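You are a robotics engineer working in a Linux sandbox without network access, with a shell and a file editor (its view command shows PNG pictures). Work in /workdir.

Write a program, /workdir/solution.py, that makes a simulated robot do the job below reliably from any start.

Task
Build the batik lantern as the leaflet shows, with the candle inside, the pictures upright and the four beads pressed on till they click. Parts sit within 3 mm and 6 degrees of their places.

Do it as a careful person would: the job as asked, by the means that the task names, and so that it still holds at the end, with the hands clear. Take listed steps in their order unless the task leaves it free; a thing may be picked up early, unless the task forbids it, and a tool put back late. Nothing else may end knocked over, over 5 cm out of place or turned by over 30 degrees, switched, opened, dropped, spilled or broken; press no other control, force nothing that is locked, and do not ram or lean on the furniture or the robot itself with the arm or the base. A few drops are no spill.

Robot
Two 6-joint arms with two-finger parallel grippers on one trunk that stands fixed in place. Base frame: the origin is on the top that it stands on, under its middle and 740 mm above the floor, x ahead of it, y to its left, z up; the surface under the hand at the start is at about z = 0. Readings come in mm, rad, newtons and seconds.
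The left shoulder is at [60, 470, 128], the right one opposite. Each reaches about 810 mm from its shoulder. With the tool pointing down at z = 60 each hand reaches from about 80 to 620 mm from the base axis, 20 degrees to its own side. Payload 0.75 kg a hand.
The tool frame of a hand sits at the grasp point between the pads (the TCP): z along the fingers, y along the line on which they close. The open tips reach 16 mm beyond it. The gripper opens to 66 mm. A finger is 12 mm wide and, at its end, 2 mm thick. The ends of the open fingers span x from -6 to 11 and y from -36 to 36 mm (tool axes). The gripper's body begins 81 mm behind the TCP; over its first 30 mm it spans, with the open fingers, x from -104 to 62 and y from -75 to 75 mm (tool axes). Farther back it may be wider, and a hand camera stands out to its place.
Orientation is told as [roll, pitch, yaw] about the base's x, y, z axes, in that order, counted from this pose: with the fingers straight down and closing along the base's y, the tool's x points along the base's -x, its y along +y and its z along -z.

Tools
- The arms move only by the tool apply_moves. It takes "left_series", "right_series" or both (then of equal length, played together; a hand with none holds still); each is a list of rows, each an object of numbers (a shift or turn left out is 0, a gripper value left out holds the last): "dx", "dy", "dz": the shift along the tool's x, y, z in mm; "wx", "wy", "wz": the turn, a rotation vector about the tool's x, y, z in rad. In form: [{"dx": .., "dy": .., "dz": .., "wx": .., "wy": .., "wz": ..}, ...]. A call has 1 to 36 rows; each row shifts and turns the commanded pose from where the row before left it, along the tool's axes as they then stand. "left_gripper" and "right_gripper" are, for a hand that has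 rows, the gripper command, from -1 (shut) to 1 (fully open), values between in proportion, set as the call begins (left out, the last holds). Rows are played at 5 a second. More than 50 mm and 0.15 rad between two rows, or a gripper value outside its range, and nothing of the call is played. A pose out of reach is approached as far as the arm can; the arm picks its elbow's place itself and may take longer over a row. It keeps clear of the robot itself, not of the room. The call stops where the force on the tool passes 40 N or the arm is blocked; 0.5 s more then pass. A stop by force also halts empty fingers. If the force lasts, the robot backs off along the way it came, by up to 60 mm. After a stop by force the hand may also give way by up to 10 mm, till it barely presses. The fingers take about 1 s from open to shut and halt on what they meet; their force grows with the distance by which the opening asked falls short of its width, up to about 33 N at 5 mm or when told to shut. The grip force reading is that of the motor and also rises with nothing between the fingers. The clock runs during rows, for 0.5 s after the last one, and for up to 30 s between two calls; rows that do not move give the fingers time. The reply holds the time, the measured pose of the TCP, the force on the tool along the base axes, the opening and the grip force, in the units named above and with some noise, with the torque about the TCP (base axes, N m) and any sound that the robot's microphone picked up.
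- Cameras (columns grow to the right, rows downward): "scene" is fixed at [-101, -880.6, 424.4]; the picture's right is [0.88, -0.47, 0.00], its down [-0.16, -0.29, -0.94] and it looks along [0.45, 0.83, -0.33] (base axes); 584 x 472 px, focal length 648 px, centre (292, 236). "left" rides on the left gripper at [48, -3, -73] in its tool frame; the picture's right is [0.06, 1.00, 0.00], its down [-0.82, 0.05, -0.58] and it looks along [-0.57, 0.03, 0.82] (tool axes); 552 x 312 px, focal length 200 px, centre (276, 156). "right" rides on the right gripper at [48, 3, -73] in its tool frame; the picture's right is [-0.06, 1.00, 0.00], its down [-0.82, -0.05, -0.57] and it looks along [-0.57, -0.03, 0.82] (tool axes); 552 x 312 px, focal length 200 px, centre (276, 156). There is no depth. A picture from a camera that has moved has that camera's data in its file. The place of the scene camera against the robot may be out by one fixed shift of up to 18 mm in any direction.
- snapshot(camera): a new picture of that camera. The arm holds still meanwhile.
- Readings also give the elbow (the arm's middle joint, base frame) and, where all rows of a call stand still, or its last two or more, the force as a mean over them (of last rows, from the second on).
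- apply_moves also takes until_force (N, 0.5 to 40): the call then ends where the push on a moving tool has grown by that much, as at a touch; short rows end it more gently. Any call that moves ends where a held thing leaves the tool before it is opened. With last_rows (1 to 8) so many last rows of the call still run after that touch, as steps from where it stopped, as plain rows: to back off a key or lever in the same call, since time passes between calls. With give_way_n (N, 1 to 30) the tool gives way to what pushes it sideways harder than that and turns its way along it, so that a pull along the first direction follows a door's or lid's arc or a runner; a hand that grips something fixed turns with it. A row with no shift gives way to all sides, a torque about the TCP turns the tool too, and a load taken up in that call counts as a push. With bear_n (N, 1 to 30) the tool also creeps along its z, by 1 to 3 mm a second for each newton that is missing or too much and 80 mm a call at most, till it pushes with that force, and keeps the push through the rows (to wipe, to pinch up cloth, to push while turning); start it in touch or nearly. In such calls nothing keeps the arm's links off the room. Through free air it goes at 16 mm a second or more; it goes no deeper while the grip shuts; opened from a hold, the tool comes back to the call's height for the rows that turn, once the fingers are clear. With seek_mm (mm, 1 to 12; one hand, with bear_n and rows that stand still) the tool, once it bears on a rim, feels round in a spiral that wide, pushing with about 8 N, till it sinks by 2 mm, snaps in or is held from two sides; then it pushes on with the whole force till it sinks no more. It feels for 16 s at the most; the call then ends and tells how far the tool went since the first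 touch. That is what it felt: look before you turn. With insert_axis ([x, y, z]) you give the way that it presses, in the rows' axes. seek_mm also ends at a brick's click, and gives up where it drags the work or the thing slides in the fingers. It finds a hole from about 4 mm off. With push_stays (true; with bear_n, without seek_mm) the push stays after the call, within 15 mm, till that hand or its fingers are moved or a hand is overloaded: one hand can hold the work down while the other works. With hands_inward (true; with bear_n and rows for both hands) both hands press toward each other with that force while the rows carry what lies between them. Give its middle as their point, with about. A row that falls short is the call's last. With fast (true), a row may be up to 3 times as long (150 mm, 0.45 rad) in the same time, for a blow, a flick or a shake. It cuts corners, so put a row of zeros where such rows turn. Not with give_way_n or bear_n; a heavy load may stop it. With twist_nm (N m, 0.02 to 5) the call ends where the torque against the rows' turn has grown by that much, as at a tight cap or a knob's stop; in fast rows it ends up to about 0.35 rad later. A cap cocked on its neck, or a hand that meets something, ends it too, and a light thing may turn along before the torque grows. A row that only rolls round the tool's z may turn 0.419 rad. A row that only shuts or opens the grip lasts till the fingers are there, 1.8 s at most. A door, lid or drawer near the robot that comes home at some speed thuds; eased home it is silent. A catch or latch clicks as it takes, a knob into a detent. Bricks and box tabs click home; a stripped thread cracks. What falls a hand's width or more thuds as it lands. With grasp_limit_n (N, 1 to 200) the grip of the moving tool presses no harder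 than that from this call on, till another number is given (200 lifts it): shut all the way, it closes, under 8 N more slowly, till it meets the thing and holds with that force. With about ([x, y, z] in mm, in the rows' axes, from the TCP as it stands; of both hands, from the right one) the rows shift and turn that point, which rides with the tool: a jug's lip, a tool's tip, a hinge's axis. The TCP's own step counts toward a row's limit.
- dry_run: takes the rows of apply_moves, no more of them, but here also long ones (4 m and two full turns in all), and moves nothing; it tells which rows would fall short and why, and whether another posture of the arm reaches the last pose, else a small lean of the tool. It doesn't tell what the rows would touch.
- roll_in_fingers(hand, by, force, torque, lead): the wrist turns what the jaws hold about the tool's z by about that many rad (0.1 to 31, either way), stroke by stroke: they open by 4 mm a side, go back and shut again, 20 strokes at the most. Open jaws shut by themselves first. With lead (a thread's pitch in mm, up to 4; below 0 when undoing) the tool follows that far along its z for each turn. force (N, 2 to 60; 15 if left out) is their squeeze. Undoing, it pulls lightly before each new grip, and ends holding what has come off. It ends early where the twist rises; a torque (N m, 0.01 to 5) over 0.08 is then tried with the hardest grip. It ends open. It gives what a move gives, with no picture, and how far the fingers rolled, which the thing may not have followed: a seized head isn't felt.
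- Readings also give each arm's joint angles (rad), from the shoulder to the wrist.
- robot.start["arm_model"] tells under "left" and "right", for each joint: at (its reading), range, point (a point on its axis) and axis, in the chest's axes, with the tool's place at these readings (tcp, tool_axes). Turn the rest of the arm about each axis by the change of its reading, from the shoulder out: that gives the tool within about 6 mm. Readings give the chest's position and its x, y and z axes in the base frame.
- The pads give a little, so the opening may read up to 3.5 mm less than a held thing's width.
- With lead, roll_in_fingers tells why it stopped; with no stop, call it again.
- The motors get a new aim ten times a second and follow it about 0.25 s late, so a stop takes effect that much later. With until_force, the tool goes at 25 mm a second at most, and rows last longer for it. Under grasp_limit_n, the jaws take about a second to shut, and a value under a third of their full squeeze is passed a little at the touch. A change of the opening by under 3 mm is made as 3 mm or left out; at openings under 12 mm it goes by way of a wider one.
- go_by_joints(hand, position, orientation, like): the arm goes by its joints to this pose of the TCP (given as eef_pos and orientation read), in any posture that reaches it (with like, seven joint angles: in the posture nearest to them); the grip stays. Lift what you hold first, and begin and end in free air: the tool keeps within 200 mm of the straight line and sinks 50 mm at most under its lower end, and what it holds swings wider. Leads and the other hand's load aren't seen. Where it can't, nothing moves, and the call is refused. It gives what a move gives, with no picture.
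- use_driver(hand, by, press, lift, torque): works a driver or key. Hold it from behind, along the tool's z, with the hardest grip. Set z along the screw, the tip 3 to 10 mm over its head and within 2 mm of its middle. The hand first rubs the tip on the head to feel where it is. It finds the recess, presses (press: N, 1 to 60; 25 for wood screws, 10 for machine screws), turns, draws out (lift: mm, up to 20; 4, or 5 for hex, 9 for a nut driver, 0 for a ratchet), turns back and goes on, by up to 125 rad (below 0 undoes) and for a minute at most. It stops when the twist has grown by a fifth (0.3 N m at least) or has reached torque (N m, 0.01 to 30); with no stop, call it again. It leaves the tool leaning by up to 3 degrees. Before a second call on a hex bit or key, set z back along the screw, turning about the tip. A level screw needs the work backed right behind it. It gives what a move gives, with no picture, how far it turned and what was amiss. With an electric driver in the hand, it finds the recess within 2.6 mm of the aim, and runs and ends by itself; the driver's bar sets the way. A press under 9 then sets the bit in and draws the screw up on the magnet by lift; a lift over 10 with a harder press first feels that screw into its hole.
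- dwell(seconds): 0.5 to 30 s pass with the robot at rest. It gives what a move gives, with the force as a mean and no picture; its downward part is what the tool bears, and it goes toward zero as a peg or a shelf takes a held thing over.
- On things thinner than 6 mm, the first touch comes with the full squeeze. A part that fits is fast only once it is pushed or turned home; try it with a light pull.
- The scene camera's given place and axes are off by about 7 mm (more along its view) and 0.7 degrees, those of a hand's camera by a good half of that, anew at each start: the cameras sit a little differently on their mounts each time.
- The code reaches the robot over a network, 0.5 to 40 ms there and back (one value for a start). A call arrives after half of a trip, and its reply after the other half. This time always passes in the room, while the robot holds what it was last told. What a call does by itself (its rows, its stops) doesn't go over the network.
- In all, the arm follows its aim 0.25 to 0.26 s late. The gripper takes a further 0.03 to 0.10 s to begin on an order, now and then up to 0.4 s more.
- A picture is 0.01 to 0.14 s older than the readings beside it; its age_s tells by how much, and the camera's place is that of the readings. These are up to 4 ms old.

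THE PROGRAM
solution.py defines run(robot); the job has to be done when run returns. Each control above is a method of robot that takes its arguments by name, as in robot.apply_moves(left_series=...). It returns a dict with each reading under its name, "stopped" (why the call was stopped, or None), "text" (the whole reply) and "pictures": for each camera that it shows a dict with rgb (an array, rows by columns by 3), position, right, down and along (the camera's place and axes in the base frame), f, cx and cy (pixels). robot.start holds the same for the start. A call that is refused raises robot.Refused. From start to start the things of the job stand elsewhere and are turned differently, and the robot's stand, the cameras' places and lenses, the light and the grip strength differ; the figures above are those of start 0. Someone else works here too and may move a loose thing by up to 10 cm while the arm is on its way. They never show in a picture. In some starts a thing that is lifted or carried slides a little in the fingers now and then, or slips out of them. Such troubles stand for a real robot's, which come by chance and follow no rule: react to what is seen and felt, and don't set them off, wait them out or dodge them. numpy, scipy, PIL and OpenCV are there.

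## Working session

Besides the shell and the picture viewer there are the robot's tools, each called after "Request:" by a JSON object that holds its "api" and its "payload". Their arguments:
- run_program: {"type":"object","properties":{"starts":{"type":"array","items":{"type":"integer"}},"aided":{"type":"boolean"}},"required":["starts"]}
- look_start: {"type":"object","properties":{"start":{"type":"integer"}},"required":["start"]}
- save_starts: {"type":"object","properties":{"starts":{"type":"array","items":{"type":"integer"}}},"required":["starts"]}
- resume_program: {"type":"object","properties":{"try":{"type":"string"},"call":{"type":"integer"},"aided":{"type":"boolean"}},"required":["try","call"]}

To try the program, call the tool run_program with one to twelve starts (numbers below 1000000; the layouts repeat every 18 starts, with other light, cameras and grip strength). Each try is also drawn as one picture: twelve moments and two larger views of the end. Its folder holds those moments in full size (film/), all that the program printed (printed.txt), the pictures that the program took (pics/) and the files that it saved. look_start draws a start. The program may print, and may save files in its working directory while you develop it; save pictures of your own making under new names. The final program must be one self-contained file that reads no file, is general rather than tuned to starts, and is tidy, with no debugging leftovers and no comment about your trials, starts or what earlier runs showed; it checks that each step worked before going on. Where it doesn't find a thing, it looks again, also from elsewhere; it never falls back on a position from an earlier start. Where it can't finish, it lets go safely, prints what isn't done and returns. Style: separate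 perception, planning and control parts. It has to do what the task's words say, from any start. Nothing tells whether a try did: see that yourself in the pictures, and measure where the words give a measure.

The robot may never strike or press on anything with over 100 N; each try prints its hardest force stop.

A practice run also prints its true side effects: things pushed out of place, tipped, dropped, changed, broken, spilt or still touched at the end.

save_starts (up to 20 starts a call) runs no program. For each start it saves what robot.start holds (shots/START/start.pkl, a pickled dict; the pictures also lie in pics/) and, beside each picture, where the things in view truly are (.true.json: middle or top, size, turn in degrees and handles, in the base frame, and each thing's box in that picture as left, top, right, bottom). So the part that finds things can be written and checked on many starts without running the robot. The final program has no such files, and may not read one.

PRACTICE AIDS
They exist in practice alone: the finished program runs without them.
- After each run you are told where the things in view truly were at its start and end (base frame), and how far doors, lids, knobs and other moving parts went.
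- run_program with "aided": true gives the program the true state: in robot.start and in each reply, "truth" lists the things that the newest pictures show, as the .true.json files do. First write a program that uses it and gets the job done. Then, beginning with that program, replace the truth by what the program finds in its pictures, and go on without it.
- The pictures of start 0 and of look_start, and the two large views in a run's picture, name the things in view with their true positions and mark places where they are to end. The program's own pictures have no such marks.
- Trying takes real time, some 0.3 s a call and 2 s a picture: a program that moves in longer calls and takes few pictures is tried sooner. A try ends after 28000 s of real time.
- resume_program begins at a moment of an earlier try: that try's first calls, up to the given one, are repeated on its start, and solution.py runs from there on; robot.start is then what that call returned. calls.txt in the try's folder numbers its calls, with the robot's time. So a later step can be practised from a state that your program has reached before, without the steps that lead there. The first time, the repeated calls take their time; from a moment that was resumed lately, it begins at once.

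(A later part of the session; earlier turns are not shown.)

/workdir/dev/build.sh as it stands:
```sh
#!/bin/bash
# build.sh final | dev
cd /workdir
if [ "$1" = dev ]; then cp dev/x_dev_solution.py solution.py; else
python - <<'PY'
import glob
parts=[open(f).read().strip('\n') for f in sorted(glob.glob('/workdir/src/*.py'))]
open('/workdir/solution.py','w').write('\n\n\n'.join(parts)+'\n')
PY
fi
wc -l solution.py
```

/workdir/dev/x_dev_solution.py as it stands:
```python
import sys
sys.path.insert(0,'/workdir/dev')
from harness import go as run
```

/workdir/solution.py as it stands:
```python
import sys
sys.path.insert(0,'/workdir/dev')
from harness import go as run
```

```bash
cd /workdir && dev/build.sh final && awk 'length>120' solution.py | head && python -c "import solution; print('ok')" && sed -n 1,520p solution.py
```

```text
2155 solution.py
ok
"""Builds the batik lantern with two arms.

The hands' cameras survey the table, and the fit of the parts' shapes to these pictures gives both the parts' places
and the arms' own errors. The base is brought to where both hands reach it. Then candle, posts, panes, roof and beads
go in one by one: each is measured in the fingers, lined up by sight, lowered by touch and checked with another look.
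"""
import contextlib
import dataclasses
import functools
import itertools

import cv2
import numpy as np
from scipy.optimize import linear_sum_assignment
from scipy.spatial import ConvexHull
from scipy.spatial.transform import Rotation


class Trouble(Exception):
    """A step did not work."""


class Lost(Trouble):
    """A thing is not where it was."""


# ======================================================================================
# Geometry: poses are 4 x 4 matrices, lengths are in mm and angles in rad.
# ======================================================================================

DEG = np.pi / 180
UP = np.array([0.0, 0.0, 1.0])
TOOL_DOWN = np.diag([-1.0, 1.0, -1.0, 1.0])


def shift(x=0.0, y=0.0, z=0.0):
    pose = np.eye(4)
    pose[:3, 3] = x, y, z
    return pose


def turn(x=0.0, y=0.0, z=0.0):
    """The pose that turns by the rotation vector (x, y, z)."""
    pose = np.eye(4)
    pose[:3, :3] = cv2.Rodrigues(np.array([x, y, z], float))[0]
    return pose


def from_vector(v):
    return shift(*v[:3]) @ turn(*v[3:])


def to_vector(pose):
    return np.r_[pose[:3, 3], Rotation.from_matrix(pose[:3, :3]).as_rotvec()]


def inverse(pose):
    result = np.eye(4)
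    result[:3, :3] = pose[:3, :3].T
    result[:3, 3] = -pose[:3, :3].T @ pose[:3, 3]
    return result


def apply(pose, points):
    return np.asarray(points, float) @ pose[:3, :3].T + pose[:3, 3]


def from_axes(axes, origin):
    pose = shift(*origin)
    pose[:3, :3] = Rotation.from_matrix(np.array(axes, float).T).as_matrix()
    return pose


def flat(x, y, yaw=0.0, z=0.0):
    return shift(x, y, z) @ turn(z=yaw)


def yaw_of(pose):
    return np.arctan2(pose[1, 0] - pose[0, 1], pose[0, 0] + pose[1, 1])


def tilt_of(pose):
    return np.arccos(np.clip(pose[2, 2], -1, 1))


def unit(v):
    v = np.asarray(v, float)
    return v / np.maximum(np.linalg.norm(v, axis=-1, keepdims=True), 1e-12)


def gap(a, b):
    """Distance and angle between two poses."""
    v = to_vector(inverse(a) @ b)
    return np.linalg.norm(v[:3]), np.linalg.norm(v[3:])


def blend(a, b, share):
    return a @ from_vector(share * to_vector(inverse(a) @ b))


# ======================================================================================
# Perception, part 1: what the parts look like
# ======================================================================================

ANY, TABLE, ORANGE, BURNT, WOOD, END_GRAIN, PLY, RED, YELLOW, CREAM, PINK, BLUE, BLACK, PAPER = range(14)


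def rectangle(length, width, radius=0.0, centre=(0.0, 0.0)):
    """Counter-clockwise outline, its corners rounded by radius."""
    points = []
    for k, (i, j) in enumerate([(1, 1), (-1, 1), (-1, -1), (1, -1)]):
        for angle in (k + np.linspace(0, 1, 5 if radius else 1)) * np.pi / 2:
            points.append([i * (length / 2 - radius) + radius * np.cos(angle),
                           j * (width / 2 - radius) + radius * np.sin(angle)])
    return np.array(points) + centre


def circle(radius, centre=(0.0, 0.0), count=24):
    angles = np.arange(count) * 2 * np.pi / count
    return radius * np.c_[np.cos(angles), np.sin(angles)] + centre


def ring(outline, z):
    return np.c_[outline, np.full(len(outline), float(z))]


class Shape:
    """Edges with the face to their left and right, and convex blocks that hide things."""

    def __init__(self):
        self.rows = []
        self.blocks = []
        self.boxes = np.zeros((0, 2, 3))
        self.glossy_below = -np.inf

    def edge(self, a, b, left, right, left_stuff, right_stuff):
        sharp = left @ right < np.cos(40 * DEG) or left_stuff != right_stuff
        self.rows.append(np.r_[a, b, left, right, left_stuff, right_stuff, sharp])

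    def loft(self, rings, side, top=None, bottom=None):
        """Walls through rings that rise; a cap given as None leaves out that rim."""
        rings = np.array(rings)
        after = np.roll(rings, -1, axis=1)
        normals = unit(np.cross(after[1:] - rings[:-1], rings[1:] - after[:-1]))
        sides = np.broadcast_to(side, rings.shape[1])
        for k, stuff in enumerate(sides):
            for i, band in enumerate(normals):
                if np.cross(band[k - 1], band[k]) @ (rings[i + 1, k] - rings[i, k]) > 0:
                    self.edge(rings[i, k], rings[i + 1, k], band[k - 1], band[k], sides[k - 1], stuff)
                if i:
                    self.edge(rings[i, k], after[i, k], band[k], normals[i - 1, k], stuff, stuff)
            if top is not None:
                self.edge(rings[-1, k], after[-1, k], UP, normals[-1, k], top, stuff)
            if bottom is not None:
                self.edge(rings[0, k], after[0, k], normals[0, k], -UP, stuff, bottom)

    def hole(self, outline, z, top):
        points = ring(outline[::-1], z)
        for a, b in zip(points, np.roll(points, -1, axis=0)):
            self.edge(a, b, UP, unit(np.cross(b - a, UP)), top, ANY)

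    def block(self, *rings):
        points = np.vstack(rings)
        self.blocks.append(np.unique(ConvexHull(points).equations.round(5), axis=0))
        self.boxes = np.concatenate([self.boxes, [[points.min(0), points.max(0)]]])

    def slab(self, outline, height, side, top):
        rings = ring(outline, 0), ring(outline, height)
        self.loft(rings, side, top, BURNT)
        self.block(*rings)

    def lathe(self, profile, side, top=None, bottom=None, count=20):
        rings = [ring(circle(radius, count=count), z) for radius, z in profile]
        self.loft(rings, side, top, bottom)
        self.block(*rings)

    def edges(self):
        return np.array(self.rows).reshape(-1, 15)

    @property
    def top(self):
        return self.boxes[:, 1, 2].max()

    def radius(self):
        """Of a ball round the origin that holds all blocks."""
        return np.linalg.norm(np.abs(self.boxes).max((0, 1)))


# Each part's origin is the middle of its underside.
CORNERS = 42.0 * np.array([(-1, -1), (1, -1), (1, 1), (-1, 1)])
BASE_TOP = 18.0
FLOOR = 6.0
POST_SHOULDER = 116.5
POST_LENGTH = 132.5
PANE_WIDTH = 73.0
PANE_HEIGHT = 104.0
ROOF_PLATE = 6.0
POST_PLACES = [flat(x, 0, z=FLOOR) for x in (-82.5, -27.5, 27.5, 82.5)]
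PANE_PLACES = [flat(x, y, z=FLOOR) for x in (-50, 50) for y in (-27, 27)]
SOCKETS = [turn(z=k * np.pi / 2) @ shift(-42, -42, FLOOR) for k in range(4)]
SLOTS = [turn(z=k * np.pi / 2) @ shift(0, -42, BASE_TOP) for k in range(4)]
PAD = np.array([3.8, 0.0, 12.0])
FINGERTIP = np.array([3.8, 0.0, 16.0])


def base_shape():
    shape = Shape()
    shape.slab(rectangle(124, 124, 8), BASE_TOP, BURNT, ORANGE)
    for outline in [circle(19.5, count=32)] + [rectangle(20.5, 20.5, centre=c) for c in CORNERS]:
        shape.hole(outline, BASE_TOP, ORANGE)
    return shape


def roof_shape():
    shape = Shape()
    shape.slab(rectangle(120, 120, 8), ROOF_PLATE, BURNT, ORANGE)
    for corner in CORNERS:
        shape.hole(circle(4.6, corner, 12), ROOF_PLATE, ORANGE)
    eaves = ring(rectangle(56, 56), 8)
    for a, b in zip(eaves, np.roll(eaves, -1, axis=0)):
        outward = unit(np.cross(b - a, UP))
        shape.edge(a, b, unit(outward + 1.3 * UP), outward, RED, ANY)
    shape.block(eaves, ring(rectangle(16, 16), 24))
    shape.lathe([(8.5, 24), (9.9, 29), (10.1, 38.7), (7, 44)], ANY, YELLOW)
    return shape


def post_shape():
    """A post's grooves open toward its x and its y."""
    shape = Shape()
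    half, slit, root = 10, 2.35, 5.1
    outline = np.array([(half, -half), (half, -slit), (root, -slit), (root, slit), (half, slit), (half, half),
                        (slit, half), (slit, root), (-slit, root), (-slit, half), (-half, half), (-half, -half)])
    sides = [WOOD, ANY, ANY, ANY, WOOD, WOOD, ANY, ANY, ANY, WOOD, WOOD, WOOD]
    shape.loft([ring(outline, 12), ring(outline, POST_SHOULDER)], sides, END_GRAIN)
    shape.loft([ring(rectangle(20, 20), 0), ring(rectangle(20, 20), 12)], WOOD, bottom=WOOD)
    shape.block(ring(outline, 0), ring(outline, POST_SHOULDER))
    shape.lathe([(4, POST_SHOULDER), (4, POST_LENGTH - 2.5), (2.5, POST_LENGTH)], ANY, END_GRAIN, count=12)
    return shape


def pane_shape(cloth):
    shape = Shape()
    outline = rectangle(PANE_WIDTH, 4)
    rings = ring(outline, 0), ring(outline, PANE_HEIGHT)
    shape.loft(rings, [WOOD, BURNT, WOOD, BURNT], BURNT, BURNT)
    shape.block(*rings)
    for side in (1, -1):
        window = np.array([(-side * x, 2 * side, z + PANE_HEIGHT / 2) for x, z in rectangle(55, 86)])
        facing = np.array([0.0, side, 0.0])
        for a, b in zip(window, np.roll(window, -1, axis=0)):
            shape.edge(a, b, facing, facing, cloth, WOOD)
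    return shape


def rack_shape(length, width, height):
    shape = Shape()
    shape.slab(rectangle(length, width, 6), height, BURNT, PLY)
    return shape


def candle_shape():
    shape = Shape()
    shape.lathe([(19, 0), (18.25, 29.1)], ANY, CREAM, ANY, 32)
    shape.block(ring(circle(4.5, count=8), 30), ring(circle(4.5, count=8), 40), [(0, 0, 49)])
    return shape


def bead_shape():
    shape = Shape()
    shape.lathe([(8.3, 0), (9.8, 4), (10.05, 11), (8.8, 15), (4.6, 18)], RED, bottom=RED, count=16)
    shape.glossy_below = 5
    return shape


def finger_shape(side):
    """The finger on one side of the shut gripper, in the tool's axes."""
    shape = Shape()
    mirror = np.array([1, side, 1])
    lines = [((16.6, 19.7, -24), (8.8, 1.7, 16)), ((8.8, -0.1, 16), (-1.2, -0.1, 16)),
             ((-1.2, -0.1, 16), (-23, 5.9, -44))]
    for line in lines:
        a, b = (mirror * line)[::side]
        facing = unit((48, 0, -73) - a)
        shape.edge(a, b, facing, -facing, BLACK, ANY)
    tip = [(x, y, 16) for x in (-1.2, 8.8) for y in (-0.1, 1.7)]
    root = [(x, y, -50) for x in (-25.2, 21.8) for y in (6.5, 31.5)]
    knuckle = [(x, y, z) for x, z in circle(14.5, (17, -55), 12) for y in (6, 33)]
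    carriage = [(x, y, -81) for x in (-27, 26) for y in (10, 33)]
    shape.block(mirror * tip, mirror * root)
    shape.block(mirror * knuckle, mirror * carriage)
    return shape


def box_shape(low, high):
    shape = Shape()
    shape.block(list(itertools.product(*zip(low, high))))
    return shape


def foot_shape(*tiers):
    """A round foot, with the radius and height of each tier, is covered by this and its turn by 45 degrees."""
    shape = Shape()
    for (radius, height), sides in itertools.product(tiers, [(2, 0.8), (0.8, 2)]):
        outline = radius * rectangle(*sides)
        shape.block(ring(outline, 0), ring(outline, height))
    return shape


SHAPES = {
    "base": base_shape(),
    "roof": roof_shape(),
    "post": post_shape(),
    "flower pane": pane_shape(PINK),
    "fish pane": pane_shape(BLUE),
    "post rack": rack_shape(210, 52, 16),
    "pane rack": rack_shape(200, 90, 24),
    "candle": candle_shape(),
    "bead": bead_shape(),
}
FINGERS = {side: finger_shape(side) for side in (1, -1)}
ARM_FOOT = foot_shape((102, 20), (62, 175))
POLE_FOOT = foot_shape((52, 45), (42, 105))
POLE = box_shape((-40, -32, 0), (40, 32, 900))
POLE_POSE = shift(z=70) @ turn(y=-27 * DEG)


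# ======================================================================================
# Perception, part 2: pictures, and the fit of shapes to them
# ======================================================================================

# Mean and spread of log(R/G), log(B/G) and log(G), each taken against the green of the table.
COLOURS = {
    TABLE: ((0.0, 0.0, -0.1), (0.04, 0.04, 0.35)),
    ORANGE: ((0.58, -0.15, -0.45), (0.07, 0.14, 0.3)),
    BURNT: ((0.36, -0.04, -1.4), (0.12, 0.14, 0.45)),
    WOOD: ((0.27, -0.12, -0.5), (0.055, 0.09, 0.35)),
    END_GRAIN: ((0.26, 0.02, -0.05), (0.045, 0.07, 0.28)),
    PLY: ((0.24, 0.08, 0.0), (0.045, 0.06, 0.3)),
    RED: ((1.15, 0.26, -1.1), (0.2, 0.09, 0.5)),
    YELLOW: ((0.38, -0.85, -0.2), (0.08, 0.25, 0.5)),
    CREAM: ((0.17, 0.08, 0.0), (0.045, 0.08, 0.45)),
    PINK: ((1.05, 0.62, -1.2), (0.15, 0.12, 0.4)),
    BLUE: ((-0.33, 0.82, -1.0), (0.15, 0.15, 0.4)),
    BLACK: ((0.1, 0.1, -1.7), (0.11, 0.16, 0.45)),
    PAPER: ((0.14, 0.22, -0.05), (0.04, 0.05, 0.3)),
}
COLOUR_MEAN = np.array([(0, 0, 0)] + [COLOURS[k][0] for k in sorted(COLOURS)], np.float32)
COLOUR_SPREAD = np.array([(1e3, 1e3, 1e3)] + [COLOURS[k][1] for k in sorted(COLOURS)], np.float32)
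TABLE_GREEN = (143.0, 160.0, 121.0)
SAMPLE_STEP = 2.5
GRAZING = 0.07
MIRROR_RANGE = 170.0    # from nearer, a glossy foot shows what it mirrors instead of its own colour
EDGE_NOISE = 0.5
SWELLING = 0.4
SHADOW = 0.6
CAMERA_GAMMA = 2.2
EDGE_BLUR = 1.2


class Body:
    """A rigid thing; its pose is local to the parent that carries it, if it has one."""

    def __init__(self, name, shape=None, local=None, parent=None):
        self.name, self.shape, self.parent = name, shape, parent
        self.local = np.eye(4) if local is None else local

    @property
    def pose(self):
        return self.local if self.parent is None else self.parent.pose @ self.local

    @pose.setter
    def pose(self, pose):
        self.local = pose if self.parent is None else inverse(self.parent.pose) @ pose

    @property
    def place(self):
        return self.pose[:3, 3]

    def chain(self):
        return [self] + (self.parent.chain() if self.parent else [])


def table_colour(rgb):
    """The colour of the table, as the commonest greenish one, or None if none shows."""
    pixels = rgb[::2, ::2].reshape(-1, 3) + 2.0
    red, blue = np.log(pixels[:, 0] / pixels[:, 1]), np.log(pixels[:, 2] / pixels[:, 1])
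    green = (red < -0.02) & (red > -0.3) & (blue < -0.15) & (blue > -0.45) & (pixels[:, 1] > 70)
    return np.median(pixels[green], axis=0) if green.sum() > 300 else None


class View:
    """One picture, with the body that stands for its camera."""

    def __init__(self, picture, camera, fingers=()):
        self.camera, self.fingers = camera, fingers
        self.focal = picture["f"]
        self.centre = np.array([picture["cx"], picture["cy"]]) - 0.5
        self.size = np.array(picture["rgb"].shape[1::-1])
        green = table_colour(picture["rgb"])
        green = TABLE_GREEN if green is None else green
        self.image = ((picture["rgb"] + 2.0) / green).astype(np.float32)
        self.colour = self.features(cv2.GaussianBlur(self.image, (0, 0), 0.6))
        self.likenesses = {}

    @staticmethod
    def features(image):
        log = np.log(np.maximum(image, 0.01))
        return np.stack([log[..., 0] - log[..., 1], log[..., 2] - log[..., 1], log[..., 1]], axis=-1)

    def likeness(self, stuff):
        """For each pixel, from 0 to 1, how well it matches a material."""
        if stuff not in self.likenesses:
            distance = (((self.colour - COLOUR_MEAN[stuff]) / COLOUR_SPREAD[stuff]) ** 2).sum(-1)
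            self.likenesses[stuff] = 1 / (1 + (distance / 8) ** 3)
        return self.likenesses[stuff]

    def clear(self):
        """For each pixel, 1 where neither the fingers nor another black part of the robot is in the way."""
        columns, rows = np.meshgrid(*[np.arange(0, size, 4) + 1.5 for size in self.size])
        rays = np.c_[(np.c_[columns.ravel(), rows.ravel()] - self.centre) / self.focal, np.ones(rows.size)]
        covered = hidden(apply(self.camera.pose, 300 * rays), self.camera.place, self.fingers, margin=0.02)
        clear = cv2.resize(1 - covered.reshape(rows.shape).astype(np.float32), tuple(self.size.tolist()))
        return clear * (1 - self.likeness(BLACK) * (self.colour[..., 2] < -0.9))

    def colours_at(self, pixels):
        return cv2.remap(self.colour, np.float32(pixels), None, cv2.INTER_LINEAR)

    def pixels(self, in_camera):
        return self.focal * in_camera[..., :2] / np.maximum(in_camera[..., 2:], 1.0) + self.centre

    def project(self, points):
        return self.pixels(apply(inverse(self.camera.pose), points))

    def inside(self, pixels, margin=0.0):
        return np.all((pixels >= margin) & (pixels <= self.size - 1 - margin), axis=-1)


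def hidden(points, eye, bodies, owner=None, margin=0.008):
    """Which points have a block between them and the eye; others' blocks grow by an angle."""
    result = np.zeros(len(points), bool)
    for body in bodies:
        to_body = inverse(body.pose)
        start = apply(to_body, eye)
        rays = apply(to_body, points) - start
        ways = unit(rays)
        for planes, (low, high) in zip(body.shape.blocks, body.shape.boxes):
            middle = (low + high) / 2 - start
            radius = np.linalg.norm(high - low) / 2 + 5
            near = np.flatnonzero(~result & (middle @ middle - (ways @ middle) ** 2 < radius ** 2))
            if not len(near):
                continue
            grow = -0.3 if body is owner else margin * np.linalg.norm(middle)
            height = planes[:, :3] @ start + planes[:, 3] - grow
            slope = rays[near] @ planes[:, :3].T
            crossing = -height / np.where(np.abs(slope) < 1e-9, 1e-9, slope)
            enter = np.where(slope < 0, crossing, 0).max(1)
            leave = np.where(slope >= 0, crossing, 1).min(1)
            result[near] = enter < np.minimum(leave, 1)
    return result


def edge_samples(view, body, obstacles):
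    """Visible points on a body's edges: local place, pixel, normal, material on each side, and the way outward."""
    edges = body.shape.edges
    to_camera = inverse(view.camera.pose) @ body.pose
    eye = inverse(to_camera)[:3, 3]
    sight = unit(eye - (edges[:, 0:3] + edges[:, 3:6]) / 2)
    facing = np.c_[(sight * edges[:, 6:9]).sum(1), (sight * edges[:, 9:12]).sum(1)]
    front = facing > 0
    shown = np.where(edges[:, 14] > 0, facing.max(1) > GRAZING, front[:, 0] != front[:, 1])
    if np.linalg.norm(eye) < MIRROR_RANGE:
        shown &= np.maximum(edges[:, 2], edges[:, 5]) > body.shape.glossy_below
    a, b = apply(to_camera, edges[:, 0:3]), apply(to_camera, edges[:, 3:6])
    shown &= (a[:, 2] > 10) & (b[:, 2] > 10)
    edges, a, b = edges[shown], a[shown], b[shown]
    facing = facing[shown]
    stuff = np.where(facing > GRAZING, edges[:, 12:14], ANY).astype(int)
    outward = np.sign(facing[:, 0] - facing[:, 1]) * (facing.min(1) <= GRAZING)
    line = view.pixels(b) - view.pixels(a)
    length = np.minimum(np.linalg.norm(line, axis=1), 800)
    counts = np.diff(np.round(np.cumsum(np.r_[0, length]) / SAMPLE_STEP)).astype(int)
    index = np.repeat(np.arange(len(edges)), counts)
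    share = (np.arange(len(index)) - np.repeat(np.cumsum(counts) - counts, counts) + 0.5) / counts[index]
    share = share * a[index, 2] / (share * a[index, 2] + (1 - share) * b[index, 2])
    points = edges[index, 0:3] + share[:, None] * (edges[index, 3:6] - edges[index, 0:3])
    pixels = view.pixels(apply(to_camera, points))
    keep = view.inside(pixels, 3)
    keep[keep] = ~hidden(apply(body.pose, points[keep]), view.camera.place, obstacles, body)
    normals = unit(line[index][:, ::-1] * (-1, 1))
    return points[keep], pixels[keep], normals[keep], stuff[index][keep], outward[index][keep]


def colour_misfit(colours, stuff):
    """How unlike their materials the two sides of edges look; a shadow may lie over both."""
    errors, scale = colours - COLOUR_MEAN[stuff], COLOUR_SPREAD[stuff] ** -2
    darkness = np.minimum((errors * scale)[..., 2].sum(0), 0)
    return (errors ** 2 * scale).sum((0, -1)) - darkness ** 2 / (scale[..., 2].sum(0) + SHADOW ** -2)


def find_edges(view, pixels, normals, stuff, reach):
    """Offset along each normal to the step in colour that fits best, and trust in it."""
    side = 4
    steps = np.arange(-int(2 * reach) - side, int(2 * reach) + side + 1) / 2
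    along = normals[:, ::-1] * (1, -1)
    grid = (pixels[:, None] + steps[:, None] * normals[:, None]).astype(np.float32)
    profile = sum(cv2.remap(view.image, grid + np.float32(k * along[:, None]), None, cv2.INTER_CUBIC,
                            borderMode=cv2.BORDER_REPLICATE) for k in (-1.0, 0.0, 1.0)) / 3
    colour = view.features(profile)
    change = profile[:, 2:] - profile[:, :-2]
    change = (change[:, 2:] + 2 * change[:, 1:-1] + change[:, :-2]) / 4
    grey = change.mean(-1)
    strength = np.sqrt(grey ** 2 + 3 * ((change - grey[..., None]) ** 2).sum(-1))
    before, middle, after = strength[:, 1:-3], strength[:, 2:-2], strength[:, 3:-1]
    misfit = colour_misfit(np.stack([colour[:, :-2 * side], colour[:, 2 * side:]]), stuff.T[..., None])
    trust = (middle >= before) * (middle > after) * np.clip(middle / 0.05 - 0.4, 0, 1) / (1 + (misfit / 14) ** 3)
    offsets = steps[side:-side]
```

```bash
cd /workdir && sed -n 520,1060p solution.py
```

```text
    offsets = steps[side:-side]
    best = np.argmax(trust * np.sqrt(np.minimum(middle, 0.25)) * np.exp(-(offsets / reach) ** 2), axis=1)
    rows = np.arange(len(best))
    light = np.maximum(profile, 0) ** CAMERA_GAMMA
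    window = light[rows[:, None], best[:, None] + np.arange(2 * side + 1)]
    step = window[:, -2:].mean(1) - window[:, :2].mean(1)
    step = step.mean(-1, keepdims=True) + 3 * (step - step.mean(-1, keepdims=True))
    slope = np.maximum((np.diff(window, axis=1) * step[:, None]).sum(-1), 0) + 1e-9
    places = np.arange(2 * side) / 2 - (side - 0.5) / 2
    middle = np.zeros(len(best))
    for _ in range(4):
        weights = slope * np.exp(-0.5 * ((places - middle[:, None]) / EDGE_BLUR) ** 2)
        middle = (weights * places).sum(1) / weights.sum(1)
    return offsets[best] + middle, trust[rows, best]


class Match:
    """Points on a body's edges and the lines in one view on which they were found."""

    def __init__(self, view, body, obstacles, reach):
        self.view, self.body = view, body
        self.points, pixels, self.normals, stuff, self.outward = edge_samples(view, body, obstacles)
        offsets, self.trust = np.zeros((2, 0))
        if len(pixels):
            offsets, self.trust = find_edges(view, pixels, self.normals, stuff, reach)
        self.found = (pixels * self.normals).sum(1) + offsets

    def errors(self):
        return self.found - (self.view.project(apply(self.body.pose, self.points)) * self.normals).sum(1)

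    def slopes(self, moving):
        """How the projected points shift along their normals as each moving body shifts and turns."""
        world = apply(self.body.pose, self.points)
        camera = self.view.camera.pose
        seen = apply(inverse(camera), world)
        pull = np.c_[self.normals, -(self.normals * seen[:, :2]).sum(1) / seen[:, 2]]
        pull = pull * self.view.focal / seen[:, 2:] @ camera[:3, :3].T
        result = np.zeros((len(world), 6 * len(moving)))
        for k, body in enumerate(moving):
            sign = (body in self.body.chain()) - (body in self.view.camera.chain())
            if sign:
                local = pull @ body.pose[:3, :3]
                result[:, 6 * k:6 * k + 6] = sign * np.c_[local, np.cross(apply(inverse(body.pose), world), local)]
        return result

    def equations(self, moving, width):
        """Information and pull of this match, with points far beyond width counting little.

        The whole outline may show a little swollen or shrunk, which tells nothing of the pose.
        """
        errors, slopes = self.errors(), np.c_[self.slopes(moving), self.outward]
        weighted = slopes.T * self.trust / (1 + (errors / width) ** 2) / width ** 2
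        information, pull = weighted @ slopes, weighted @ errors
        share = information[:-1, -1] / (information[-1, -1] + SWELLING ** -2)
        return information[:-1, :-1] - np.outer(share, information[-1, :-1]), pull[:-1] - share * pull[-1]

    def support(self):
        return float((self.trust * (np.abs(self.errors()) < 0.9)).sum())


def spread(side, height=None, tilt=0.0, yaw=0.0):
    """How far a pose may be off, in mm and degrees, along its own axes."""
    return np.array([side, side, side if height is None else height, tilt * DEG, tilt * DEG, yaw * DEG])


class Fit:
    """Moves the free bodies, each within its spread, till the bodies' edges lie on those in the views."""

    def __init__(self, views, bodies, free, obstacles, reaches=(6, 4, 2.5, 2), priors=None, match=Match):
        self.moving = list(free)
        self.priors = [(priors or {}).get(body, body.local) for body in self.moving]
        self.stiffness = np.concatenate([np.maximum(free[b], 1e-6) for b in self.moving]) ** -2.0
        for reach in reaches:
            self.matches = [match(view, body, [*obstacles, *view.fingers], reach) for view in views for body in bodies]
            for width in (reach / 2, reach / 3, reach / 4):
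                self.step(max(width, EDGE_NOISE))

    def step(self, width):
        drift = np.concatenate([to_vector(inverse(p) @ b.local) for p, b in zip(self.priors, self.moving)])
        self.information = np.diag(self.stiffness)
        pull = -self.stiffness * drift
        for match in self.matches:
            information, more = match.equations(self.moving, width)
            self.information, pull = self.information + information, pull + more
        for body, change in zip(self.moving, np.linalg.solve(self.information, pull).reshape(-1, 6)):
            body.local = body.local @ from_vector(change)

    def of(self, body, view=None):
        """The matches of a body and of what it carries."""
        return [m for m in self.matches if body in m.body.chain() and view in (None, m.view)]

    def evidence(self, body, view=None):
        parts = [match.equations([body], EDGE_NOISE) for match in self.of(body, view)]
        return sum(part[0] for part in parts), sum(part[1] for part in parts)

    def count(self, body, view=None):
        return sum(len(match.points) for match in self.of(body, view))

    def support(self, body, view=None):
        return sum(match.support() for match in self.of(body, view))

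    def quality(self, body, view=None):
        """The share of a body's visible edges that was found where it should be."""
        return self.support(body, view) / (self.count(body, view) + 5)


class HandView(View):
    """A picture from a hand's camera, with the hand and its fingers as they then stood."""

    def __init__(self, picture, linkage, joints, hand, mount, opening):
        self.linkage, self.joints, self.hand = linkage, joints, hand
        fingers = [Body("finger", shape, shift(y=side * opening / 2), self.hand) for side, shape in FINGERS.items()]
        super().__init__(picture, Body("camera", local=mount, parent=self.hand), fingers)

    def reckon(self):
        self.hand.local = self.linkage.true_pose(self.joints)


# ======================================================================================
# Perception, part 3: the search for things on the table, by their colours seen from above
# ======================================================================================

CELL = 3.0
MAP_X, MAP_Y = np.arange(-75, 720, CELL), np.arange(-660, 660, CELL)
WOODEN = (PLY, WOOD, END_GRAIN)


def square_frame(length, width, band):
    return [rectangle(length + 2 * band, width + 2 * band), rectangle(length + 8, width + 8)]


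# Per kind: the range of turns to try, and layers. A layer gives materials, a height,
# and outlines between which these materials do and do not show.
TEMPLATES = {
    "base": (90, [((ORANGE,), BASE_TOP, [rectangle(116, 116), circle(22)], square_frame(124, 124, 20)),
                  ((ORANGE,), BASE_TOP, [circle(36), circle(22)], [circle(14)])]),
    "roof": (90, [((ORANGE,), ROOF_PLATE, [rectangle(112, 112), rectangle(60, 60)], square_frame(120, 120, 20)),
                  ((RED, YELLOW), 14, [rectangle(40, 40)], square_frame(60, 60, 24))]),
    "post rack": (180, [(WOODEN, 16, [rectangle(204, 46)], square_frame(210, 52, 20)),
                        ((WOOD,), 75, [rectangle(14, 14, centre=p[:2, 3]) for p in POST_PLACES],
                         [rectangle(240, 90), rectangle(200, 40)])]),
    "pane rack": (180, [(WOODEN + (PINK, BLUE), 24, [rectangle(194, 84)], square_frame(200, 90, 20)),
                        ((PINK, BLUE, YELLOW), 65, [rectangle(52, 9, centre=p[:2, 3]) for p in PANE_PLACES],
                         square_frame(190, 110, 20))]),
    "candle": (0, [((CREAM, YELLOW, ORANGE), 30, [circle(16)], [circle(40), circle(26)])]),
    "bead": (0, [((RED,), 11, [circle(7.5)], [circle(26), circle(17)])]),
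    "leaflet": (70, [((PAPER,), 0, [rectangle(30, 400, centre=(18, 0))], [rectangle(30, 400, centre=(-18, 0))]),
                     ((TABLE,), 0, [rectangle(20, 30, centre=(15, y)) for y in (-232, 232)],
                      [rectangle(20, 30, centre=(15, y)) for y in (-190, 190)])]),
}


class Plan:
    """Maps of the table, put together from views."""

    def __init__(self, views):
        self.views, self.maps = views, {}

    def map(self, stuffs, height):
        """For each cell, how much it looks like these materials at that height, and how well it was seen."""
        if (stuffs, height) not in self.maps:
            points = np.stack(np.broadcast_arrays(MAP_X[None], MAP_Y[:, None], height), -1)
            total, weight = 0.0, 0.0
            for view in self.views:
                seen = apply(inverse(view.camera.pose), points)
                likeness = np.max([view.likeness(stuff) for stuff in stuffs], axis=0)
                layers = cv2.remap(np.dstack([likeness * view.clear, view.clear]),
                                   view.pixels(seen).astype(np.float32), None, cv2.INTER_LINEAR)
                closeness = (seen[..., 2] > 30) * (350 / np.linalg.norm(seen, axis=-1)) ** 3
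                total, weight = total + closeness * layers[..., 0], weight + closeness * layers[..., 1]
            self.maps[stuffs, height] = ((total - 0.4 * weight) / (weight + 0.02)).astype(np.float32)
        return self.maps[stuffs, height]

    @staticmethod
    def stencil(outlines, yaw, half):
        image = np.zeros((2 * half + 1,) * 2, np.uint8)
        corners = [apply(turn(z=yaw), ring(outline, 0))[:, :2] / CELL + half for outline in outlines]
        cv2.fillPoly(image, [np.round(16 * c).astype(np.int32) for c in corners], 1, shift=4)
        return image.astype(np.float32) / image.sum()

    def find(self, kind, count=1, least=0.3):
        """The likeliest poses of a kind of thing, the best first."""
        span, layers = TEMPLATES[kind]
        yaws = np.arange(-span / 2, span / 2 + 1, 5) * DEG
        half = int(max(np.linalg.norm(o, axis=1).max() for layer in layers for o in layer[2] + layer[3]) / CELL) + 1
        best, best_yaw = np.full((2, len(MAP_Y), len(MAP_X)), -1.0)
        for yaw in yaws:
            score = sum(cv2.filter2D(self.map(stuffs, height), -1,
                                     self.stencil(shows, yaw, half) - self.stencil(lacks, yaw, half),
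                                     borderType=cv2.BORDER_CONSTANT)
                        for stuffs, height, shows, lacks in layers) / len(layers)
            best_yaw[score > best] = yaw
            best = np.maximum(best, score)
        found = []
        while len(found) < count and best.max() > least:
            row, column = np.unravel_index(best.argmax(), best.shape)
            found.append(flat(MAP_X[column], MAP_Y[row], best_yaw[row, column]))
            cv2.circle(best, (int(column), int(row)), int(0.7 * half), -1, -1)
        return found


# ======================================================================================
# Perception, part 4: where the hands truly are
# ======================================================================================

JOINT_AXES = np.eye(3)[[2, 1, 1, 2, 1, 2]]
JOINT_LOW = np.array([-3.0, -1.55, 0.16, -2.95, 0.2, -2.95])
JOINT_HIGH = np.array([3.0, 1.38, 2.8, 2.95, 2.12, 2.95])
ERROR_SPREAD = np.r_[np.full(6, 3 * DEG), np.full(6, 1 * DEG), spread(0.8, tilt=0.4, yaw=0.4)]
READING_SPREAD = spread(0.5, tilt=0.15, yaw=0.15)


def adjoint(pose):
    """Carries a small shift and turn from the axes of a pose to those of its parent."""
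    result = np.zeros((6, 6))
    result[:3, :3] = result[3:, 3:] = pose[:3, :3]
    result[:3, 3:] = np.cross(pose[:3, 3], pose[:3, :3].T).T
    return result


class Linkage:
    """One arm's joints: waist, upper arm from the vertical, elbow bend, roll, pitch and spin.

    Its errors are the joints' offsets, their sag under the hand's weight, and the hand's seat.
    """

    def __init__(self, start, side):
        model = start["arm_model"][side]
        points = apply(from_axes(start["chest axes"], start["chest position"]), [*model["point"], model["tcp"]])
        upper, fore, hand = np.linalg.norm(points[[3, 5, 7]] - points[[1, 3, 5]], axis=1)
        self.shoulder = points[1]
        self.lengths = np.array([0, upper, fore, 0, 0, hand])
        self.errors = np.zeros(len(ERROR_SPREAD))

    def frames(self, joints):
        """The pose at each joint, and the tool's."""
        poses = [shift(*self.shoulder)]
        for axis, angle, length in zip(JOINT_AXES, joints, self.lengths):
            poses.append(poses[-1] @ turn(*axis * angle) @ shift(z=length))
        return poses

    def pose(self, joints):
        return self.frames(joints)[-1]

    def joints(self, pose):
        """The joint angles with the elbow up; out of reach, the bend comes out below zero."""
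        upper, fore, hand = self.lengths[[1, 2, 5]]
        wrist = pose[:3, 3] - hand * pose[:3, 2] - self.shoulder
        cosine = (wrist @ wrist - upper ** 2 - fore ** 2) / (2 * upper * fore)
        bend = np.arccos(np.clip(cosine, -1, 1))
        waist = np.arctan2(wrist[1], wrist[0])
        lean = np.arctan2(np.hypot(*wrist[:2]), wrist[2]) - np.arctan2(fore * np.sin(bend), upper + fore * cosine)
        rest = (turn(z=waist) @ turn(y=lean + bend)).T[:3, :3] @ pose[:3, :3]
        return np.array([waist, lean, bend - max(cosine - 1, 0), np.arctan2(rest[1, 2], rest[0, 2]),
                         np.arccos(np.clip(rest[2, 2], -1, 1)), np.arctan2(rest[2, 1], -rest[2, 0])])

    def twists(self, joints):
        """How each joint shifts and turns the world's origin, and the hand's weight's lever on it."""
        frames = self.frames(joints)
        axes = np.array([frame[:3, :3] @ axis for frame, axis in zip(frames, JOINT_AXES)])
        shifts = np.cross([frame[:3, 3] for frame in frames[:6]], axes)
        levers = (shifts + np.cross(axes, apply(frames[-1], (0, 0, -110))))[:, 2] / 500
        return np.c_[shifts, axes].T, levers

    def offsets(self, joints):
        return self.errors[:6] + self.errors[6:12] * self.twists(joints)[1]

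    def true_pose(self, joints):
        return self.pose(joints + self.offsets(joints)) @ from_vector(self.errors[12:])

    def readings_for(self, pose):
        """The joint readings at which the hand truly has a pose."""
        joints = self.joints(pose @ inverse(from_vector(self.errors[12:])))
        return joints - self.offsets(joints)

    def slopes(self, joints):
        """How the hand shifts and turns, in its own axes, with each of the errors."""
        twists, levers = self.twists(joints + self.offsets(joints))
        twists = adjoint(inverse(self.true_pose(joints))) @ twists
        return np.c_[twists, twists * levers, np.eye(6)]


class Sighting:
    """A thing that stands on the table, as one picture shows it from the hand."""

    def __init__(self, view, body, fit):
        self.linkage, self.joints, self.body = view.linkage, view.joints, body
        self.view, self.quality = id(view), fit.quality(body, view)
        information, pull = fit.evidence(body, view)
        self.seen = inverse(view.hand.pose) @ body.pose
        self.offset = np.linalg.solve(information + np.diag(spread(30, tilt=10, yaw=10) ** -2.0), pull)
        carry = adjoint(inverse(self.seen)) * READING_SPREAD
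        self.information = np.linalg.solve(3 * np.eye(6) + information @ carry @ carry.T, information)

    def error(self):
        now = inverse(self.linkage.true_pose(self.joints)) @ self.body.pose
        return self.offset - to_vector(inverse(self.seen) @ now)

    def misfit(self):
        error = self.error()
        return float(np.sqrt(max(error @ self.information @ error, 0)))


class Calibration:
    """Finds both arms' errors, and the places of standing things, from many sightings."""

    def __init__(self, linkages):
        self.linkages, self.sightings = linkages, []

    def release(self, body):
        """The body moves on; what was seen of it still tells about the arms."""
        former = Body(body.name, local=body.pose)
        for sighting in self.sightings:
            if sighting.body is body:
                sighting.body = former

    def solve(self, widths=(4,)):
        size = len(ERROR_SPREAD)
        bodies = list(dict.fromkeys(sighting.body for sighting in self.sightings))
        stiffness = np.r_[np.tile(ERROR_SPREAD, 2), np.tile([30, 30, 0.2], len(bodies))] ** -2.0
        for width in widths:
            information = np.diag(stiffness)
            pull = -stiffness * np.r_[np.concatenate([k.errors for k in self.linkages]), np.zeros(3 * len(bodies))]
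            for sighting in self.sightings:
                index = np.r_[size * self.linkages.index(sighting.linkage) + np.arange(size),
                              2 * size + 3 * bodies.index(sighting.body) + np.arange(3)]
                slopes = np.c_[-adjoint(inverse(sighting.seen)) @ sighting.linkage.slopes(sighting.joints),
                               np.eye(6)[:, [0, 1, 5]]]
                error = sighting.error()
                weighted = slopes.T @ sighting.information / (1 + error @ sighting.information @ error / width ** 2)
                information[np.ix_(index, index)] += weighted @ slopes
                pull[index] += weighted @ error
            change = np.linalg.solve(information, pull)
            for k, linkage in enumerate(self.linkages):
                linkage.errors = linkage.errors + change[size * k:size * (k + 1)]
            for body, step in zip(bodies, change[2 * size:].reshape(-1, 3)):
                body.local = body.local @ flat(*step)


# ======================================================================================
# Perception, part 5: the things on the bench
# ======================================================================================

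WIDE = (10, 8, 6, 4, 2.5, 2)
NEAR = (5, 3.5, 2.5, 2)
GOOD_FIT = 0.62
LEAFLET_LEAN = 20 * DEG
ROUND = ("candle", "bead")
PANES = ("flower pane", "fish pane")
HOLDERS = {"base": SOCKETS + SLOTS, "post rack": POST_PLACES, "pane rack": PANE_PLACES}
COUNTS = {"base": 1, "candle": 1, "post": 4, "flower pane": 2, "fish pane": 2, "roof": 1, "bead": 4}


def quarter_turns(pose, count=4):
    return [pose @ turn(z=2 * np.pi * k / count) for k in range(count)]


def distance_to(body, points):
    """How far points are from the boxes round a body's blocks; below zero inside them."""
    local = apply(inverse(body.pose), points)
    distances = []
    for low, high in body.shape.boxes:
        x, y, z = np.maximum(low - local, local - high).T
        deepest = np.maximum(np.maximum(x, y), z)
        distances.append(np.where(deepest < 0, deepest, np.sqrt(sum(np.maximum(k, 0) ** 2 for k in (x, y, z)))))
    return np.min(distances, axis=0)


class Bench:
    """Knows where everything is."""

    def __init__(self, linkages):
        self.calibration = Calibration(linkages)
        self.things = []
        feet = [(POLE_FOOT, (0, 0))] + [(ARM_FOOT, linkage.shoulder[:2]) for linkage in linkages]
        self.fixtures = [Body("foot", shape, flat(*place, yaw)) for shape, place in feet for yaw in (0, np.pi / 4)]
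        self.fixtures.append(Body("pole", POLE, POLE_POSE))

    def add(self, kind, local, parent=None):
        self.things.append(Body(kind, SHAPES[kind], local, parent))
        return self.things[-1]

    def all(self, *kinds):
        return [thing for thing in self.things if thing.name in kinds]

    def one(self, kind):
        if not self.all(kind):
            raise Trouble(f"the {kind} was not found")
        return self.all(kind)[0]

    def family(self, body):
        return [thing for thing in self.things if body in thing.chain()]

    @staticmethod
    def drop(body):
        """The body is taken to stand on the table, under where it was."""
        body.parent, body.local = None, flat(*body.place[:2], yaw_of(body.pose))

    def sight(self, view, body, leeway, reaches=NEAR):
        """The sighting of a standing thing in one view, or None if it does not show well there."""
        seen = apply(inverse(view.camera.pose), body.place)
        if seen[2] < 30 or not view.inside(view.pixels(seen), -60):
            return None
        before = body.local
        fit = Fit([view], self.family(body), {body: leeway}, self.things, reaches)
        least = 8 if body.name in ROUND else 60
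        sighting = Sighting(view, body, fit) if fit.quality(body) > GOOD_FIT and fit.support(body) > least else None
        body.local = before
        return sighting

    def calibrate(self, views, widths=(30, 10, 5, 4)):
        self.calibration.solve(widths)
        for view in views:
            view.reckon()

    def sight_all(self, views, bodies, leeway, reaches=NEAR):
        sightings = [s for s in self.calibration.sightings if s.body not in bodies or s.view not in map(id, views)]
        sightings += filter(None, [self.sight(view, body, leeway, reaches) for view in views for body in bodies])
        self.calibration.sightings = sightings
        self.calibrate(views)

    def find_plates(self, views):
        """Finds the base and the roof in single views, as the arms' errors are still unknown."""
        for view in views:
            plan = Plan([view])
            for kind in ("base", "roof"):
                for pose in plan.find(kind, least=0.45):
                    known = self.all(kind)
                    body = known[0] if known else self.add(kind, pose)
                    before = body.local
                    body.local = min(quarter_turns(pose), key=lambda p: gap(p, before)[1])
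                    sighting = self.sight(view, body, spread(25, 25, 5, 10), WIDE)
                    body.local = before
                    if sighting and sighting.quality > 0.68:
                        self.calibration.sightings.append(sighting)
                    elif not known:
                        self.things.remove(body)
        self.calibrate(views, (100, 30, 10, 5, 4))

    def find_racks(self, views):
        plan = Plan(views)
        for pose in [] if self.all("post rack") else plan.find("post rack"):
            rack = self.add("post rack", pose)
            for place in POST_PLACES:
                self.add("post", place, rack)
        for pose in [] if self.all("pane rack") else plan.find("pane rack"):
            rack = self.add("pane rack", pose)
            for place in PANE_PLACES:
                self.add("flower pane", place, rack)
            self.tell_panes(views)

    def tell_panes(self, views):
        """The two panes that show most pink and least blue are those with flowers."""
        panes = self.all(*PANES)
        window = np.array([(x, 0, z) for x in np.linspace(-22, 22, 5) for z in np.linspace(30, 85, 5)])
        pinkness = np.zeros(len(panes))
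        for view in views:
            contrast = view.likeness(PINK) - view.likeness(BLUE)
            for k, pane in enumerate(panes):
                points = apply(pane.pose, window)
                pixels = view.project(points)
                others = [thing for thing in self.things if thing is not pane] + view.fingers
                shown = view.inside(pixels) & ~hidden(points, view.camera.place, others)
                pinkness[k] += contrast[tuple(pixels[shown].round().astype(int).T[::-1])].sum()
        for rank, k in enumerate(np.argsort(pinkness)):
            panes[k].name = "fish pane" if rank < 2 else "flower pane"
            panes[k].shape = SHAPES[panes[k].name]

    def tell_grooves(self, views, post, favour=0.0):
        """Turns a post's model to where its grooves show, with some favour for how it stands; tells if it did."""
        scores, poses = [], quarter_turns(post.local)
        for post.local in poses:
            score = 0.0 if scores else favour
            for view in views:
                before = post.local
                fit = Fit([view], [post], {post: spread(1.5, 1, 0.5, 1)}, self.things, (3, 2))
                score += fit.support(post) - 0.6 * fit.count(post)
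                post.local = before
            scores.append(score)
        post.local = poses[int(np.argmax(scores))]
        return np.argmax(scores) > 0

    def find_leaflet(self, views):
        self.fixtures = [body for body in self.fixtures if body.name != "leaflet"]
        for pose in Plan(views).find("leaflet"):
            self.fixtures.append(Body("leaflet", box_shape((0, -215, 0), (100, 215, 285)), pose @ turn(y=LEAFLET_LEAN)))

    def find_small(self, views, kind, wanted):
        """Adds things of a small kind till there are as many as wanted."""
        for pose in Plan(views).find(kind, 12, 0.2):
            others = self.things + self.fixtures
            if len(self.all(kind)) < wanted and min(distance_to(other, pose[:3, 3] + 5 * UP) for other in others) > 6:
                body = self.add(kind, pose)
                sightings = list(filter(None, [self.sight(view, body, spread(4, 1)) for view in views]))
                if len(sightings) >= min(2, len(views)):
                    self.calibration.sightings += sightings
                else:
                    self.things.remove(body)
        self.calibrate(views, (10, 4))

    def shows(self, views, body):
        sightings = list(filter(None, [self.sight(view, body, spread(5, 2, 1, 2), WIDE) for view in views]))
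        return sightings if len(sightings) >= 2 else []

    def find_in_holder(self, views, part):
        """A post or a pane that was lost may stand in the socket or slot that was nearest."""
        seats = [(holder, local) for holder in self.all(*HOLDERS)
                 for place in HOLDERS[holder.name] for local in quarter_turns(place)]
        part.parent, part.local = min(seats, key=lambda seat: np.dot(gap(seat[0].pose @ seat[1], part.pose), (1, 50)))
        if not self.shows(views, part):
            self.things.remove(part)

    def find_again(self, views):
        """Looks for the standing things where they were, then elsewhere; small ones are found anew."""
        standing = [thing for thing in self.things if thing.parent is None]
        for body in [thing for thing in standing if thing.name in TEMPLATES]:
            self.calibration.release(body)
            before, sightings = body.local, self.shows(views, body)
            if not sightings and body.name in ROUND:
                self.things.remove(body)
            elif not sightings:
                for pose in Plan(views).find(body.name, 4, 0.15):
                    equals = quarter_turns(pose, 2 if "rack" in body.name else 4)
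                    body.local = min(equals, key=lambda equal: gap(equal, before)[1])
                    sightings = self.shows(views, body)
                    if sightings:
                        break
                else:
                    body.local = before
            self.calibration.sightings += sightings
        self.calibrate(views, (10, 4))
        for part in [thing for thing in standing if thing.name not in TEMPLATES]:
            self.find_in_holder(views, part)
        self.find_small(views, "candle", 1)
        self.find_small(views, "bead", 4)

    def missing(self):
        return [kind for kind, count in COUNTS.items() if len(self.all(kind)) < count]

    def survey(self, views):
        """Finds what is still missing in views that cover the table."""
```

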